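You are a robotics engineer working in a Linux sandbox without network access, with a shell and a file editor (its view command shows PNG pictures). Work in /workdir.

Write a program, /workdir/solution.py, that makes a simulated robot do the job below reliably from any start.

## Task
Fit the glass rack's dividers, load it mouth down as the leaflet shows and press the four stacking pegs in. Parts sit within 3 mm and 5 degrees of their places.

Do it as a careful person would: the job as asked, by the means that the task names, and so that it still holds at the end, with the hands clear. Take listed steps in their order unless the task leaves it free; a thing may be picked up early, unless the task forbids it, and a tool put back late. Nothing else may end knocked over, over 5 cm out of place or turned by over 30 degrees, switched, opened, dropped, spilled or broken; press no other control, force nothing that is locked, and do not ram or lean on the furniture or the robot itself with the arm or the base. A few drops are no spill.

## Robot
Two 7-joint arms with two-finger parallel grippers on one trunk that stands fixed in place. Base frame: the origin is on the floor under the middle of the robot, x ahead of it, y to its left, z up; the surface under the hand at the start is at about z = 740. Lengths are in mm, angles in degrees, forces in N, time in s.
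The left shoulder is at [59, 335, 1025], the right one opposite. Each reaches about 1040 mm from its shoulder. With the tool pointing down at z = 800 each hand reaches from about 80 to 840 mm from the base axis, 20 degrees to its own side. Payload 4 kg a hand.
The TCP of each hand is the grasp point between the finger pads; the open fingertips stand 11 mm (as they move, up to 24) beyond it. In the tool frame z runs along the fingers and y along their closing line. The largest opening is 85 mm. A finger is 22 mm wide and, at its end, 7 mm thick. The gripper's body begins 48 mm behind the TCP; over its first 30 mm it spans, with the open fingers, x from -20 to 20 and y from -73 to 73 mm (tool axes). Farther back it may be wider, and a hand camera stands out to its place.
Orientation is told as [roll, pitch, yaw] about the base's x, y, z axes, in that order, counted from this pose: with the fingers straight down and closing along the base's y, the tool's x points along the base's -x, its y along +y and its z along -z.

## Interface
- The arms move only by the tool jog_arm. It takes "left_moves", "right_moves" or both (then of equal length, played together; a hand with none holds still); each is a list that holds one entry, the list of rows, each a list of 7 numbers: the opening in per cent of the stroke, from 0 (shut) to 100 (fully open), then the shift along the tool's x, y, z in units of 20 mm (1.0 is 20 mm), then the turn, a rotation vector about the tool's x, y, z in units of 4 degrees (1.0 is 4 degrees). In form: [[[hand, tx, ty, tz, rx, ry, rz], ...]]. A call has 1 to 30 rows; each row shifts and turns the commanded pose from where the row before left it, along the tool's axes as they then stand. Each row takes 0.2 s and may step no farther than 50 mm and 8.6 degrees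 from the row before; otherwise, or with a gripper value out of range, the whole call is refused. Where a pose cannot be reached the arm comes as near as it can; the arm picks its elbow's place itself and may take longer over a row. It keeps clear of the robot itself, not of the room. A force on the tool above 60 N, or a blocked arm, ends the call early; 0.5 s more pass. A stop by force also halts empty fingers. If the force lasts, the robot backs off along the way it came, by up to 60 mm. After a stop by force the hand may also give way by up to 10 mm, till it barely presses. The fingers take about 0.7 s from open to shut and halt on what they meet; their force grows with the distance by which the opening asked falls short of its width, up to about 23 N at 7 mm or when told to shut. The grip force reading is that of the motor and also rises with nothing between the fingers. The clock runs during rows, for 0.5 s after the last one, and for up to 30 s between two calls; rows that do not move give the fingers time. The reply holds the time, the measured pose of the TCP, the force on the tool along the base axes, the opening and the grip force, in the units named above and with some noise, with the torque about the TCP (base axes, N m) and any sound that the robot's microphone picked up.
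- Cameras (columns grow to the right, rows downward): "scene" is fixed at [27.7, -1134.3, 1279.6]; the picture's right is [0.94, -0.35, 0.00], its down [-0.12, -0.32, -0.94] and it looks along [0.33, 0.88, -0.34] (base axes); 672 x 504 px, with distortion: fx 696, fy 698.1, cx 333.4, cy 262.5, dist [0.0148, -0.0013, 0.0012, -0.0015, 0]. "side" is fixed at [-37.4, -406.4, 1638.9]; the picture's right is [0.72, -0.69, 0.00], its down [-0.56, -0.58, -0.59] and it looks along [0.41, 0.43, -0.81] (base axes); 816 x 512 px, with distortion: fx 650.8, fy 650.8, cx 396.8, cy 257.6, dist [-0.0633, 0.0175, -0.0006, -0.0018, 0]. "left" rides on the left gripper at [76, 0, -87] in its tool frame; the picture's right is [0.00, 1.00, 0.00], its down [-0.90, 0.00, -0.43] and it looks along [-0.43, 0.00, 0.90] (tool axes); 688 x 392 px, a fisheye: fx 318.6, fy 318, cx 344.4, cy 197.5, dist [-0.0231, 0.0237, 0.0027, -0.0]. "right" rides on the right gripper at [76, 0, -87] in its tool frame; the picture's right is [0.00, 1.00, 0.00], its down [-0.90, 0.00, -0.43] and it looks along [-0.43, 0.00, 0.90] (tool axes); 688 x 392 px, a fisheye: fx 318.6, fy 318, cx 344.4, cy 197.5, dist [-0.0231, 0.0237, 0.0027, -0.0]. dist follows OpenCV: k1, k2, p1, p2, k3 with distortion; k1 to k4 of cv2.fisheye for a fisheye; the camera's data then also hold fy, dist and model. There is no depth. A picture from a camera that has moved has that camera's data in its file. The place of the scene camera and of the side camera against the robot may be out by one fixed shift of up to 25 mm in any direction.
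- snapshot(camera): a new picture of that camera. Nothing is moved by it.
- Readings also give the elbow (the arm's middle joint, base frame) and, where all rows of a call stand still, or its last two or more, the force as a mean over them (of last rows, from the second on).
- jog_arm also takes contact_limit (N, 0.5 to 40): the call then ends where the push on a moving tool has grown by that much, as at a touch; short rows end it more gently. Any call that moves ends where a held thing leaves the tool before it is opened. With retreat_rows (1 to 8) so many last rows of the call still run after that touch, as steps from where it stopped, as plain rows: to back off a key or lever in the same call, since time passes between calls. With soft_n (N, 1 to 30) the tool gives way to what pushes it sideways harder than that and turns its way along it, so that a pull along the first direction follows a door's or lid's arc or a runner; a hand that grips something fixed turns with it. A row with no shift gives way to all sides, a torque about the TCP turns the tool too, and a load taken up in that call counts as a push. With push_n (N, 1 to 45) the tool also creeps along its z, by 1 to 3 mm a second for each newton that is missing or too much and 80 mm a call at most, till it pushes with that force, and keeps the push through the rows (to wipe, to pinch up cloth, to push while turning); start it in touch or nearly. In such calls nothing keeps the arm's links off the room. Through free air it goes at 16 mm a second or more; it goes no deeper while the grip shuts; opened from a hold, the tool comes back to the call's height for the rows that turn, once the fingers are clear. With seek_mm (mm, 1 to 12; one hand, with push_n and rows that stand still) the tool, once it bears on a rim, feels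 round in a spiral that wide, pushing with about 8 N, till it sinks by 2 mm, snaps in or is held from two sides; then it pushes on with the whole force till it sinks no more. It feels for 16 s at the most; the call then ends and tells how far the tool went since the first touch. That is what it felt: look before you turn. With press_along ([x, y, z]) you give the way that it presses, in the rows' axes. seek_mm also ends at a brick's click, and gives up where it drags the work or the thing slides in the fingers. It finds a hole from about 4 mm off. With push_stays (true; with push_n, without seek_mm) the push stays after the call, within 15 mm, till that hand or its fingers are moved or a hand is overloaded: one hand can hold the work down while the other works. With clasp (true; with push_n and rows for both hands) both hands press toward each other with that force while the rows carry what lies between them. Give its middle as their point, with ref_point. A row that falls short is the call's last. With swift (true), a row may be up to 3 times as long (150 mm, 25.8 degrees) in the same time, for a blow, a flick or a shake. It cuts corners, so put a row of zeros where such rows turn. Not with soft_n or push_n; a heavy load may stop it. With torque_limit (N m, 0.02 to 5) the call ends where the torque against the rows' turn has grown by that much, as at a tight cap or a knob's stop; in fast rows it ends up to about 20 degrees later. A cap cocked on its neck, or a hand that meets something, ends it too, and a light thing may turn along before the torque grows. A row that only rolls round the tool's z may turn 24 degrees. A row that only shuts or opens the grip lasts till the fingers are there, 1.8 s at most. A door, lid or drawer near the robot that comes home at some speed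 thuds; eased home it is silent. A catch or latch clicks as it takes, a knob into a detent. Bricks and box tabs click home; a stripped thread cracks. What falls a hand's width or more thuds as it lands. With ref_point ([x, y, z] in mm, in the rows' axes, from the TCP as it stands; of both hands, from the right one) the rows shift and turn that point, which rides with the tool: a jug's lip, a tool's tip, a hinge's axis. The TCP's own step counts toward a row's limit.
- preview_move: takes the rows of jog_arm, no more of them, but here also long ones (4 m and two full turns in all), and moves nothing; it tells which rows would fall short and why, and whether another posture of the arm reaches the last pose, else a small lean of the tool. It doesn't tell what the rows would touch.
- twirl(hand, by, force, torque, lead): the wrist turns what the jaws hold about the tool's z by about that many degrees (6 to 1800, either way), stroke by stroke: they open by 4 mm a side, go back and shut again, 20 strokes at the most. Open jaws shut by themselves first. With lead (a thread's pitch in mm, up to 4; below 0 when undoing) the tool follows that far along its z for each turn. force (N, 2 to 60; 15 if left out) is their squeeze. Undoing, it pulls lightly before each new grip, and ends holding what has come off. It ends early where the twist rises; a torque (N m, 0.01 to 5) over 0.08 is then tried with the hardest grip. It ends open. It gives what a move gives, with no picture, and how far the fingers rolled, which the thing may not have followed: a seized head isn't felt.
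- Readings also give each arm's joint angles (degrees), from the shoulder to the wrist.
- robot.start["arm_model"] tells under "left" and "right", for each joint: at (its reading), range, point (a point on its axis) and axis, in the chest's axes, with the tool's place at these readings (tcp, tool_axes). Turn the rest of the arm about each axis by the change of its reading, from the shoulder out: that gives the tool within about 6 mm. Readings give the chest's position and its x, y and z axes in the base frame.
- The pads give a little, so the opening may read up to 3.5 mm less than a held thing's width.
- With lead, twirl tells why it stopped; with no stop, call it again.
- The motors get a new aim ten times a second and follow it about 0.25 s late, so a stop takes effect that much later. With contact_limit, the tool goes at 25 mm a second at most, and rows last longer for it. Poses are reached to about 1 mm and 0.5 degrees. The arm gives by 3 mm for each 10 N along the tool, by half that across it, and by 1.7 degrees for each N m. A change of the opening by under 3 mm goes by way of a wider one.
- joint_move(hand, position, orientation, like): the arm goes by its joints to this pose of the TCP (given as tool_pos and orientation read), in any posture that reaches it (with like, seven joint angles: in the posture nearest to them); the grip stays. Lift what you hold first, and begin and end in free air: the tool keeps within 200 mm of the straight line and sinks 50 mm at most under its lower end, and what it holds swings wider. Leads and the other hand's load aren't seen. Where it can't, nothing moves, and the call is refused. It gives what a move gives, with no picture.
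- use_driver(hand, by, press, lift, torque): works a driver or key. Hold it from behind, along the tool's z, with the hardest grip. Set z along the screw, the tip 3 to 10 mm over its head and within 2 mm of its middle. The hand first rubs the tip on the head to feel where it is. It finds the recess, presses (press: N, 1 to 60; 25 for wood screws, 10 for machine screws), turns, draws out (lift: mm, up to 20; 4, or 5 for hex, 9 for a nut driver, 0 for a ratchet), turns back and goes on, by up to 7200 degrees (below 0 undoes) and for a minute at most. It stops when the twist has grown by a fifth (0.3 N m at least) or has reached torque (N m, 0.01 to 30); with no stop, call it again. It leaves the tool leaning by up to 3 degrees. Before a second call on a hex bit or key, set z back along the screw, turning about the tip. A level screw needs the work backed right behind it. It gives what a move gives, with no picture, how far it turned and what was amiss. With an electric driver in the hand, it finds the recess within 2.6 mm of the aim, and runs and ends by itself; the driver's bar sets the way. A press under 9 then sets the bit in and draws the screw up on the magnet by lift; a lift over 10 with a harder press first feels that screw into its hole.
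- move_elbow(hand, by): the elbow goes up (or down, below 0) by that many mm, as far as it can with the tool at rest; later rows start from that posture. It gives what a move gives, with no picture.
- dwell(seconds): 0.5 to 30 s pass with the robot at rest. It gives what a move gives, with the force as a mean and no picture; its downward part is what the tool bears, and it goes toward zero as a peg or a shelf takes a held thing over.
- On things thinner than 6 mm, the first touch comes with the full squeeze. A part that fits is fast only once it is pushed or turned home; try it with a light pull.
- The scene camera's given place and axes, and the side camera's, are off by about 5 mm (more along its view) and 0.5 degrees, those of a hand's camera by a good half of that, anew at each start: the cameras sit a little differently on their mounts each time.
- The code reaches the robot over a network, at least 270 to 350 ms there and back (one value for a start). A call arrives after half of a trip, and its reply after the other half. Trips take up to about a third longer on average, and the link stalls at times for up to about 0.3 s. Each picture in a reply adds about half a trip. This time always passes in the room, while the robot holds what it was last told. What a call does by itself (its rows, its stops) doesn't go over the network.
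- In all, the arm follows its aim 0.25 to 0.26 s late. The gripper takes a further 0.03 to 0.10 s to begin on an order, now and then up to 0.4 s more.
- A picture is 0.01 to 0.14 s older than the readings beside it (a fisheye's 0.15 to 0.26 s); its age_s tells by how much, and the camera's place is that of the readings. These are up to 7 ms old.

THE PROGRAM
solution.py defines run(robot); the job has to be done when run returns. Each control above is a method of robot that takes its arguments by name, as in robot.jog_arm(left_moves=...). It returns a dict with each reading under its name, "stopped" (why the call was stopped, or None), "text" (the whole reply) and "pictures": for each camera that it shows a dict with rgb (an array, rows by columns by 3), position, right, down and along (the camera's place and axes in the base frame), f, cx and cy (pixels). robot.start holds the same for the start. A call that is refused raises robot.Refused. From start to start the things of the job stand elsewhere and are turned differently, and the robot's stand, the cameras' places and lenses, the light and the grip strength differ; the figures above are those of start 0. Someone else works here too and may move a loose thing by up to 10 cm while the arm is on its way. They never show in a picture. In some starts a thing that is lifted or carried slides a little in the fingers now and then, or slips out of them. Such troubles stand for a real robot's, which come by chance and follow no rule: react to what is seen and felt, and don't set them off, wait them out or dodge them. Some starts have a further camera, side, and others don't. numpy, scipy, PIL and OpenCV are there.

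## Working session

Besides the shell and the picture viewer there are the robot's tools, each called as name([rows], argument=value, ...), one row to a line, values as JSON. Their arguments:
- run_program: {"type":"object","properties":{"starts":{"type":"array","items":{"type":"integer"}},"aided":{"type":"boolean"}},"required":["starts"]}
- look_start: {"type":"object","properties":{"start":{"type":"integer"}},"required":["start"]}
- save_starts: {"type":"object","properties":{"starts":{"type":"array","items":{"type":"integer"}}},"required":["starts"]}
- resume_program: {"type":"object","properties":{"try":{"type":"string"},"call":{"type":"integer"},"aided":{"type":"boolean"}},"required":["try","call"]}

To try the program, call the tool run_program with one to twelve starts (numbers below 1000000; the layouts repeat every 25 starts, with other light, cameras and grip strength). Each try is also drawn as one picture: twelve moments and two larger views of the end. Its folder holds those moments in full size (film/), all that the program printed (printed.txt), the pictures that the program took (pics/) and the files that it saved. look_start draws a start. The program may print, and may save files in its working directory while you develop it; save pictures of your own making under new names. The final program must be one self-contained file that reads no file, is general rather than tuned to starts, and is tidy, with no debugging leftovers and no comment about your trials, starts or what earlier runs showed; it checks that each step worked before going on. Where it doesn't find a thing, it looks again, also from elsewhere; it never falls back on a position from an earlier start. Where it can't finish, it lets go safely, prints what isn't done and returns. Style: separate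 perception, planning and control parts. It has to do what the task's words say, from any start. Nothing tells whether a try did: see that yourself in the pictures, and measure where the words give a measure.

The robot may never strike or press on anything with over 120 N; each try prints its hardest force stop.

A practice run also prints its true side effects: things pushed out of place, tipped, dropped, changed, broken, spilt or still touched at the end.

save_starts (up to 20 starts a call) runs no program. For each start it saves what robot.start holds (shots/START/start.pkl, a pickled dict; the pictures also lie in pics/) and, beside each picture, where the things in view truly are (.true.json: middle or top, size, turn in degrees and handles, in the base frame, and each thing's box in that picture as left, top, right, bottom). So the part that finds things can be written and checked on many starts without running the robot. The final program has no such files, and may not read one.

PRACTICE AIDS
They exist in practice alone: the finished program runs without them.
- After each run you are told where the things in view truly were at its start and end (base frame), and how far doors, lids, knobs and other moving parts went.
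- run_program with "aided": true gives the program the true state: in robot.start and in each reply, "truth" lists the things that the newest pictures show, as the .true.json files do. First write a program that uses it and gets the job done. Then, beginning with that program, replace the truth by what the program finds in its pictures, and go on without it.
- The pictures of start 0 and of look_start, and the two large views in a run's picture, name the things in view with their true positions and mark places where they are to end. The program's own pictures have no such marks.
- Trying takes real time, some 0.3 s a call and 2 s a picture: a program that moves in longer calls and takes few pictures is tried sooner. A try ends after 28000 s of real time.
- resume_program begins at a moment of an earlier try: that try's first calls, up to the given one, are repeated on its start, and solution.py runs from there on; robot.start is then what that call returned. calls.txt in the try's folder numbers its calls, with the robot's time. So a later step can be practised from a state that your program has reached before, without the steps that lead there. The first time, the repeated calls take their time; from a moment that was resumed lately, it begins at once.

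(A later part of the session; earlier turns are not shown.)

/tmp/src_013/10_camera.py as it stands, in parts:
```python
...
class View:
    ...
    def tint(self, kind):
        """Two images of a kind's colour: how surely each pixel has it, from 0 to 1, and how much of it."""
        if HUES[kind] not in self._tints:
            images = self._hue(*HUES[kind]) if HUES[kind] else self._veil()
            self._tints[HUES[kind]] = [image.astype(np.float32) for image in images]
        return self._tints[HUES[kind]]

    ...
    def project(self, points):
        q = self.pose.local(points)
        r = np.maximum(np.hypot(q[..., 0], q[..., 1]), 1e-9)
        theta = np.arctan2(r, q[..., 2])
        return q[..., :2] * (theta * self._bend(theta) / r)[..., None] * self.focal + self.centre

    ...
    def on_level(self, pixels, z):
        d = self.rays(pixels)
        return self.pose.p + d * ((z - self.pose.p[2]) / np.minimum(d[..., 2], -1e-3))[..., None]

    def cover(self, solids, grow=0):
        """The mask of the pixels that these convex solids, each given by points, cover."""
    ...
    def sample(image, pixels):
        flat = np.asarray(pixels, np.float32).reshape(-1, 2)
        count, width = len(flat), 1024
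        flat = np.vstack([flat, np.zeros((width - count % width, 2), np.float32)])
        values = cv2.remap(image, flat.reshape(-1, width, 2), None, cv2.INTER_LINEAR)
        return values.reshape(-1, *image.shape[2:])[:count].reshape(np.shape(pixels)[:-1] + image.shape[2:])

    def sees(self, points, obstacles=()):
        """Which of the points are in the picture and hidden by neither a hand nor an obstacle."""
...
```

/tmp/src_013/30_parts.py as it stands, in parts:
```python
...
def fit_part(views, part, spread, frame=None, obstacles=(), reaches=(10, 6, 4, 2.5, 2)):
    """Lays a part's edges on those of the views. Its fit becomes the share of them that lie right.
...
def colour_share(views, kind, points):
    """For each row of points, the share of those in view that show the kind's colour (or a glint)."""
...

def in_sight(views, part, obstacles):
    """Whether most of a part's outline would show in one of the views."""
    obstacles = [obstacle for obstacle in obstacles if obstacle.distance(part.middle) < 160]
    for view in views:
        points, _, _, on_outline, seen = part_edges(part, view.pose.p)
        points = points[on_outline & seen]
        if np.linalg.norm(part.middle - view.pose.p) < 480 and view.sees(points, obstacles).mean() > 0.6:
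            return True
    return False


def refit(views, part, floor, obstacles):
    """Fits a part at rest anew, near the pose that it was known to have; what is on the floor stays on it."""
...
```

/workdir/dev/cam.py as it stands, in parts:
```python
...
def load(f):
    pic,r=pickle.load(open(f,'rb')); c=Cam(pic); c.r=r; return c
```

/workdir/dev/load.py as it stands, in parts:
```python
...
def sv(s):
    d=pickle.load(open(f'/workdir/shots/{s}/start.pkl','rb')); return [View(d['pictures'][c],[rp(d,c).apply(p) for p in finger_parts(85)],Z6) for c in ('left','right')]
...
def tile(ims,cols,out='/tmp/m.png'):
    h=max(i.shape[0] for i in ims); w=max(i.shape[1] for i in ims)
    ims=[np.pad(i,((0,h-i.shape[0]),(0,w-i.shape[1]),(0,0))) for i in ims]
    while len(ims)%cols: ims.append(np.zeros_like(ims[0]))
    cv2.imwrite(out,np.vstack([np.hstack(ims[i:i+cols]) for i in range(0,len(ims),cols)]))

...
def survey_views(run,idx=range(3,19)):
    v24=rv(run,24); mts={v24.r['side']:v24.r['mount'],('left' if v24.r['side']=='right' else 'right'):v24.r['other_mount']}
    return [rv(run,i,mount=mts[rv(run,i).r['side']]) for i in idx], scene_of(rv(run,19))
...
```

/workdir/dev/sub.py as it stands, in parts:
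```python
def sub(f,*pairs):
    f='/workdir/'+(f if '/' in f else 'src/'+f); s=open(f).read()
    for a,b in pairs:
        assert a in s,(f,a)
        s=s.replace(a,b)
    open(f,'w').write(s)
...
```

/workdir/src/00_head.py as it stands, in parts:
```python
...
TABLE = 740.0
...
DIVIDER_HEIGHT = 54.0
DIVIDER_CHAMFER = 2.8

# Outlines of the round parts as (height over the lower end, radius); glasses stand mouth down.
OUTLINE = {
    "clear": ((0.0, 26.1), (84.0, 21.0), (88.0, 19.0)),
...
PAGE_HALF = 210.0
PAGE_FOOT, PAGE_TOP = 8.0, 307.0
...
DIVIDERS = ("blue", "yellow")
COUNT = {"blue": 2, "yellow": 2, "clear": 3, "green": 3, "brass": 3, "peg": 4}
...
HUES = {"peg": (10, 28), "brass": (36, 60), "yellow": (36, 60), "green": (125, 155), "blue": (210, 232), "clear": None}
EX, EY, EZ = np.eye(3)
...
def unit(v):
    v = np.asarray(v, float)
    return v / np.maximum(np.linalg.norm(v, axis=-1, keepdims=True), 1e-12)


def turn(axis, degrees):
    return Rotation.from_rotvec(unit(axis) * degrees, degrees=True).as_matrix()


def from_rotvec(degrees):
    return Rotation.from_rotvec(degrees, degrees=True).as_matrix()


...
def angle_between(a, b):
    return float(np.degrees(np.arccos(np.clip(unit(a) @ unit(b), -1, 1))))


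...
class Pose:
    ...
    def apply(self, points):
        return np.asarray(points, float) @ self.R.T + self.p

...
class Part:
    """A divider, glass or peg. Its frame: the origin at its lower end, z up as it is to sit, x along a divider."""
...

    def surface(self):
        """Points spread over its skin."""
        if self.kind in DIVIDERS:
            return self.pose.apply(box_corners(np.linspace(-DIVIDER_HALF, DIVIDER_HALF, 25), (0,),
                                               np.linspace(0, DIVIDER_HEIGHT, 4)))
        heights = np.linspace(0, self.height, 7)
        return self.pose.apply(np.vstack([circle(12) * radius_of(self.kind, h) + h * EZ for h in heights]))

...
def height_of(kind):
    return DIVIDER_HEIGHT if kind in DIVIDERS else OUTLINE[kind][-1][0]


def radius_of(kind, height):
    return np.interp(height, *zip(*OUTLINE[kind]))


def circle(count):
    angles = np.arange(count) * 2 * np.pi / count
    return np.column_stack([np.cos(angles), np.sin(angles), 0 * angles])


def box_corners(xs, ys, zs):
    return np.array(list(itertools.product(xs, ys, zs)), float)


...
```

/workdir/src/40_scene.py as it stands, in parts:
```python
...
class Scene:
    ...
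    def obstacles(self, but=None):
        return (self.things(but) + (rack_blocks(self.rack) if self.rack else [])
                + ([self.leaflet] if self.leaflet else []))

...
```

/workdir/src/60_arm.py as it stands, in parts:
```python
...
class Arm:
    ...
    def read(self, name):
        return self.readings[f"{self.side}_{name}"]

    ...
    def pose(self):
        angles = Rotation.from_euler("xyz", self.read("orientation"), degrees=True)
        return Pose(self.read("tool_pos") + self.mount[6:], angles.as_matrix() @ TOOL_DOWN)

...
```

View /tmp/m.png

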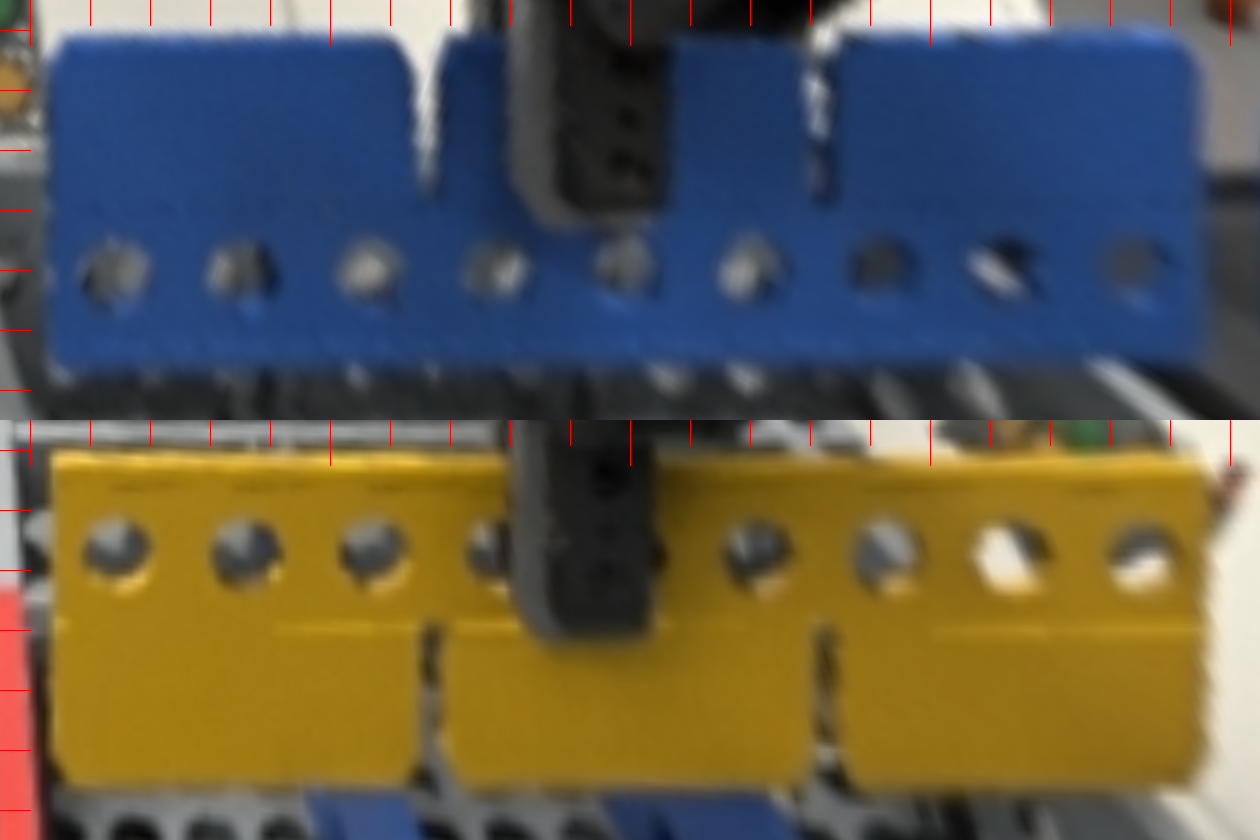

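```bash
cd /workdir; cat > /tmp/e.py <<'EOF'
exec(open('/workdir/dev/sub.py').read())
sub('00_head.py',('DIVIDER_CHAMFER = 2.8\n','DIVIDER_CHAMFER = 2.8\nDIVIDER_HOLES = np.arange(-4, 5) * 21.3\nDIVIDER_HOLE_ROW = {"blue": 15.5, "yellow": 38.5}\n'),
('''    def surface(self):
''','''    def upended(self):
        return Part(self.kind, self.pose @ Pose(self.height * EZ, turn(EX, 180)), self.fit)

    def surface(self):
'''))
sub('30_parts.py',('''def in_sight(views''','''def stray_colour(view, kind, obstacles):
    """An image that is up to 1 where a kind's colour shows that nothing known explains, and down to -1 where none does."""
    stray = 2 * view.tint(kind)[0] - 1
    for obstacle in obstacles:
        if isinstance(obstacle, Part):
            behind = view.cover([obstacle.surface()], grow=3) > 0
            stray[behind] = 0 if HUES[obstacle.kind] == HUES[kind] else np.maximum(stray[behind], -0.3)
        elif isinstance(obstacle, Leaflet):
            page = box_corners(np.linspace(-PAGE_HALF, PAGE_HALF, 9), np.linspace(0, PAGE_TOP, 7), (0,))
            stray[view.cover([obstacle.page.apply(page)]) > 0] = 0
    return stray * view.clear


def stray_spot(view, kind, centre, obstacles):
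    """Where the biggest unexplained patch of a kind's colour near the centre is; None if there is none."""
    width = 3.0 if kind == "peg" else 10.0 if kind == "clear" else 6.0
    stray = cv2.GaussianBlur(stray_colour(view, kind, obstacles), (0, 0), width)
    _, _, stats, middles = cv2.connectedComponentsWithStats((stray > 0.3).astype(np.uint8))
    spots = view.on_level(middles, TABLE + 30)
    areas = stats[:, cv2.CC_STAT_AREA] * (np.linalg.norm(spots - centre, axis=1) < 260)
    areas[0] = 0
    return spots[areas.argmax()] if areas.max() > 2 * width ** 2 else None


def skin(kind):
    """Points over a part, from its middle, and for each its normal times its share of the whole skin."""
    if kind in DIVIDERS:
        points = box_corners(np.linspace(-88, 88, 12), (0,), (-20, 0, 20))
        return points, np.tile(EY / len(points), (len(points), 1))
    height = height_of(kind)
    rings = [(circle(7) * radius_of(kind, h) + h * EZ, circle(7) * 2 * radius_of(kind, h) * height / 42)
             for h in (np.arange(6) + 0.5) * height / 6]
    rings += [(circle(4) * 0.65 * radius_of(kind, h) + h * EZ, np.tile(EZ * radius_of(kind, h) ** 2 / 4, (4, 1)))
              for h in (0, height)]
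    points, normals = (np.vstack(column) for column in zip(*rings))
    return points - height / 2 * EZ, normals / np.linalg.norm(normals, axis=1).sum()


def tumbled_guesses(views, kind, centre, obstacles):
    """Poses, however turned, in which a part would cover most of the stray colour round the centre, and little else."""
    random, (points, normals) = np.random.default_rng(0), skin(kind)
    strays = [cv2.GaussianBlur(stray_colour(view, kind, obstacles), (0, 0), 2.0) for view in views]

    def scores(middles, turns):
        spots, faces = (np.einsum("nij,kj->nki", turns.as_matrix(), rows) for rows in (points, normals))
        return sum(np.sum(view.sample(stray, view.project(middles[:, None] + spots))
                          * np.abs(np.einsum("nki,ni->nk", faces, unit(view.pose.p - middles))), axis=1)
                   for view, stray in zip(views, strays))

    step = 4.0 if kind == "peg" else 8.0
    middles = box_corners(*(c + np.arange(-12, 13) * step for c in centre[:2]), TABLE + np.arange(4.0, 130, step))
    depth = sum(view.sample(cv2.GaussianBlur(stray, (0, 0), step), view.project(middles))
                for view, stray in zip(views, strays))
    middles = np.repeat(middles[np.argsort(-depth)[:300]], 60, axis=0)
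    turns = Rotation.random(len(middles), random)
    best, tries = np.argsort(-scores(middles, turns))[:24], 40
    for spread in np.geomspace(12, 1, 12):
        shifts, swings = spread * random.normal(size=(2, len(best) * tries, 3))
        shifts[::tries] = swings[::tries] = 0
        middles = middles[best.repeat(tries)] + shifts * step / 8
        turns = turns[best.repeat(tries)] * Rotation.from_rotvec(swings * [2, 1, 1], degrees=True)
        merit = scores(middles, turns).reshape(-1, tries)
        best = (merit.argmax(axis=1) + tries * np.arange(len(best)))[np.argsort(-merit.max(axis=1))]
    return [Pose(middles[i] - R[:, 2] * height_of(kind) / 2, R) for i, R in zip(best[:8], turns[best[:8]].as_matrix())]


def find_tumbled(views, kind, centre, obstacles):
    """The part near the centre that has come to rest in whatever pose. The views must be from different sides."""
    def fitted(part):
        return fit_part(views, part, (8, 8, 8, 8, 8, 8), None, obstacles, (8, 5, 4, 2.5, 2, 2))

    def holes_filled(part):
        holes = part.pose.apply(box_corners(DIVIDER_HOLES, (0,), (DIVIDER_HOLE_ROW[kind],)))
        return colour_share(views, kind, holes)

    guesses = [Part(kind, pose) for pose in tumbled_guesses(views, kind, centre, obstacles)]
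    part = max((fitted(part) for guess in guesses for part in (guess, guess.upended())), key=lambda p: p.fit)
    return fitted(min(part, part.upended(), key=holes_filled)) if kind in DIVIDERS else part


def in_sight(views'''))
EOF
python3 /tmp/e.py; cat > /tmp/tb.py <<'EOF'
exec(open('/workdir/dev/load.py').read())
exec(open('/tmp/sv.py').read().split("if __name__")[0].split('\n',1)[1])
rng=np.random.default_rng(0)
for s in sys.argv[1:]:
    S=pickle.load(open(f'/tmp/sc{s}.pkl','rb')); vs,old=survey_views('012_start'+s)
    for kind in COUNT:
        part=rng.choice([p for p in S.loose if p.kind==kind]); obst=S.obstacles(but=part)
        V=sorted([v for v in vs if v.sees(part.surface(),obst).mean()>0.6 and np.linalg.norm(v.pose.p-part.middle)<450],key=lambda v:np.linalg.norm(v.pose.p-part.middle))[:3]
        if len(V)<2: continue
        t=time.time(); h=stray_spot(V[0],kind,part.middle+[60,60,0],obst); h0=stray_spot(V[0],kind,part.middle+[60,60,0],S.obstacles())
        f=find_tumbled(V,kind,part.middle if h is None else h,obst)
        print(s,kind,len(V),'hint',None if h is None else (h-part.middle)[:2].round(),'false' if h0 is not None else '','err',(f.middle-part.middle).round(1),'ang %.0f'%angle_between(f.axis,part.axis),'fit %.2f (%.2f) %.1fs'%(f.fit,S.refit(V,part).fit,time.time()-t),flush=True)
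EOF
python3 /tmp/tb.py 50 51 53 54 > /tmp/o1.txt & python3 /tmp/tb.py 55 56 57 58 > /tmp/o2.txt; wait; cat /tmp/o1.txt /tmp/o2.txt | sort -k2,2
```

```text
50 blue 3 hint [  2. -17.]  err [-0.3 -0.2  0.8] ang 0 fit 0.81 (0.79) 1.6s
51 blue 3 hint None  err [-0.  -0.2  0.6] ang 0 fit 0.84 (0.82) 1.4s
53 blue 3 hint [-3.  1.]  err [-0.1  0.1  0.4] ang 0 fit 0.80 (0.82) 1.4s
54 blue 3 hint None  err [-0.  -0.3  0.8] ang 0 fit 0.81 (0.83) 1.6s
55 blue 3 hint None  err [-0.1 -0.4  0.7] ang 0 fit 0.81 (0.84) 1.6s
56 blue 3 hint [-1.  3.]  err [-0.2 -0.5  2.2] ang 180 fit 0.94 (0.89) 1.5s
57 blue 3 hint [  0. -13.]  err [-0.2 -0.3  0.7] ang 0 fit 0.79 (0.80) 1.6s
58 blue 3 hint [-0. -0.]  err [ 0.1  0.2 -0.2] ang 180 fit 0.93 (0.90) 1.6s
50 brass 3 hint [ 7. -6.]  err [ 0.1 -0.   0.5] ang 0 fit 0.90 (0.91) 1.4s
51 brass 3 hint [ -2. -21.]  err [0.  0.1 0.2] ang 0 fit 0.99 (0.99) 1.2s
53 brass 3 hint [ -2. -12.]  err [0.2 0.2 0.8] ang 1 fit 0.95 (0.94) 1.2s
54 brass 3 hint [-13.  -5.]  err [-0.   0.1  0.5] ang 0 fit 0.96 (0.94) 1.2s
55 brass 3 hint [  1. -12.]  err [0.2 0.2 1.8] ang 0 fit 0.91 (0.86) 1.3s
56 brass 3 hint [-5. -5.]  err [0.2 0.3 1.1] ang 1 fit 0.91 (0.83) 1.1s
57 brass 2 hint [ 9. -5.]  err [ 9.6 -5.3 -8.3] ang 23 fit 0.58 (0.82) 1.0s
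58 brass 3 hint [ 9. -4.]  err [ 8.7 -4.1 -9.1] ang 160 fit 0.52 (0.74) 1.4s
50 clear 3 hint [-7.  2.] false err [-0.   0.1  0.5] ang 0 fit 0.80 (0.79) 1.7s
51 clear 3 hint [-9. -5.] false err [-0.  -0.1  0.4] ang 1 fit 0.76 (0.74) 1.4s
53 clear 3 hint [ -4. -11.]  err [-0.1  0.4  1. ] ang 1 fit 0.75 (0.77) 1.5s
54 clear 3 hint [2. 2.]  err [0.  0.2 0.6] ang 0 fit 0.72 (0.71) 1.5s
55 clear 3 hint [  5. -16.]  err [0.1 0.  0.8] ang 1 fit 0.62 (0.59) 1.6s
56 clear 3 hint [170. 219.] false err [162.8 210.  -22. ] ang 87 fit 0.00 (0.75) 0.8s
58 clear 3 hint [2. 1.] false err [ 0.6 -1.4 -1.7] ang 2 fit 0.63 (0.58) 1.5s
50 green 3 hint [-2.  1.]  err [-0.1  0.1  0.4] ang 0 fit 0.97 (0.95) 1.3s
51 green 3 hint [-2. -3.]  err [-0.  0.  0.] ang 0 fit 0.90 (0.89) 1.1s
53 green 3 hint [-7. -3.]  err [0.1 0.1 0.4] ang 0 fit 1.00 (1.00) 1.1s
54 green 3 hint [-0. -1.]  err [0.  0.1 0.3] ang 1 fit 0.98 (0.97) 1.2s
55 green 3 hint [-2. -2.]  err [-0.2  0.2  0.8] ang 0 fit 0.97 (0.96) 1.3s
56 green 3 hint [-4. -3.]  err [ 0. -0. -0.] ang 0 fit 0.99 (0.99) 1.1s
57 green 3 hint [-4. -4.]  err [-0.1 -0.3 -0.4] ang 0 fit 0.99 (0.99) 1.2s
58 green 3 hint [-3. -2.]  err [-0.1 -0.5 -0.6] ang 0 fit 0.95 (0.95) 1.2s
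51 peg 3 hint [-2. -2.]  err [-20.9 -13.1 -40.6] ang 17 fit 0.54 (0.78) 1.3s
53 peg 3 hint [-1.  3.]  err [-0.1  0.1 -0.6] ang 2 fit 0.84 (0.72) 1.4s
54 peg 3 hint [ 2. -1.]  err [-0.1 -0.1  1.1] ang 0 fit 0.95 (0.88) 1.2s
55 peg 3 hint [-1.  4.]  err [-0.1  0.  -0.1] ang 1 fit 0.93 (0.73) 1.2s
56 peg 3 hint [-5.  4.]  err [-15.2  10.8 -27.7] ang 5 fit 0.51 (0.46) 1.4s
57 peg 3 hint [-6. -2.]  err [-0.  -0.1 -0.2] ang 3 fit 0.86 (0.84) 1.5s
58 peg 3 hint [-4. -0.]  err [ 0.2 -0.3  1.3] ang 0 fit 0.97 (0.97) 1.3s
50 yellow 3 hint [-3. -3.]  err [ 0.1 -0.   0.6] ang 1 fit 0.90 (0.90) 1.5s
51 yellow 3 hint [  0. -47.]  err [-0.   0.1  0.4] ang 0 fit 0.94 (0.94) 1.4s
53 yellow 3 hint None  err [0.1 1.  1.9] ang 180 fit 0.80 (0.79) 1.5s
54 yellow 3 hint [1. 1.]  err [0.  0.4 2.7] ang 179 fit 0.89 (0.84) 1.4s
55 yellow 3 hint [-3. -1.]  err [-0.  -0.1  0.4] ang 0 fit 0.89 (0.88) 1.5s
56 yellow 3 hint None  err [0.1 0.6 1.6] ang 180 fit 0.93 (0.94) 1.4s
57 yellow 3 hint [-4.  1.]  err [0.3 0.2 1. ] ang 0 fit 0.89 (0.89) 1.6s
58 yellow 3 hint [  2. -13.]  err [-0.1 -0.1  0.6] ang 0 fit 0.82 (0.85) 1.6s
```

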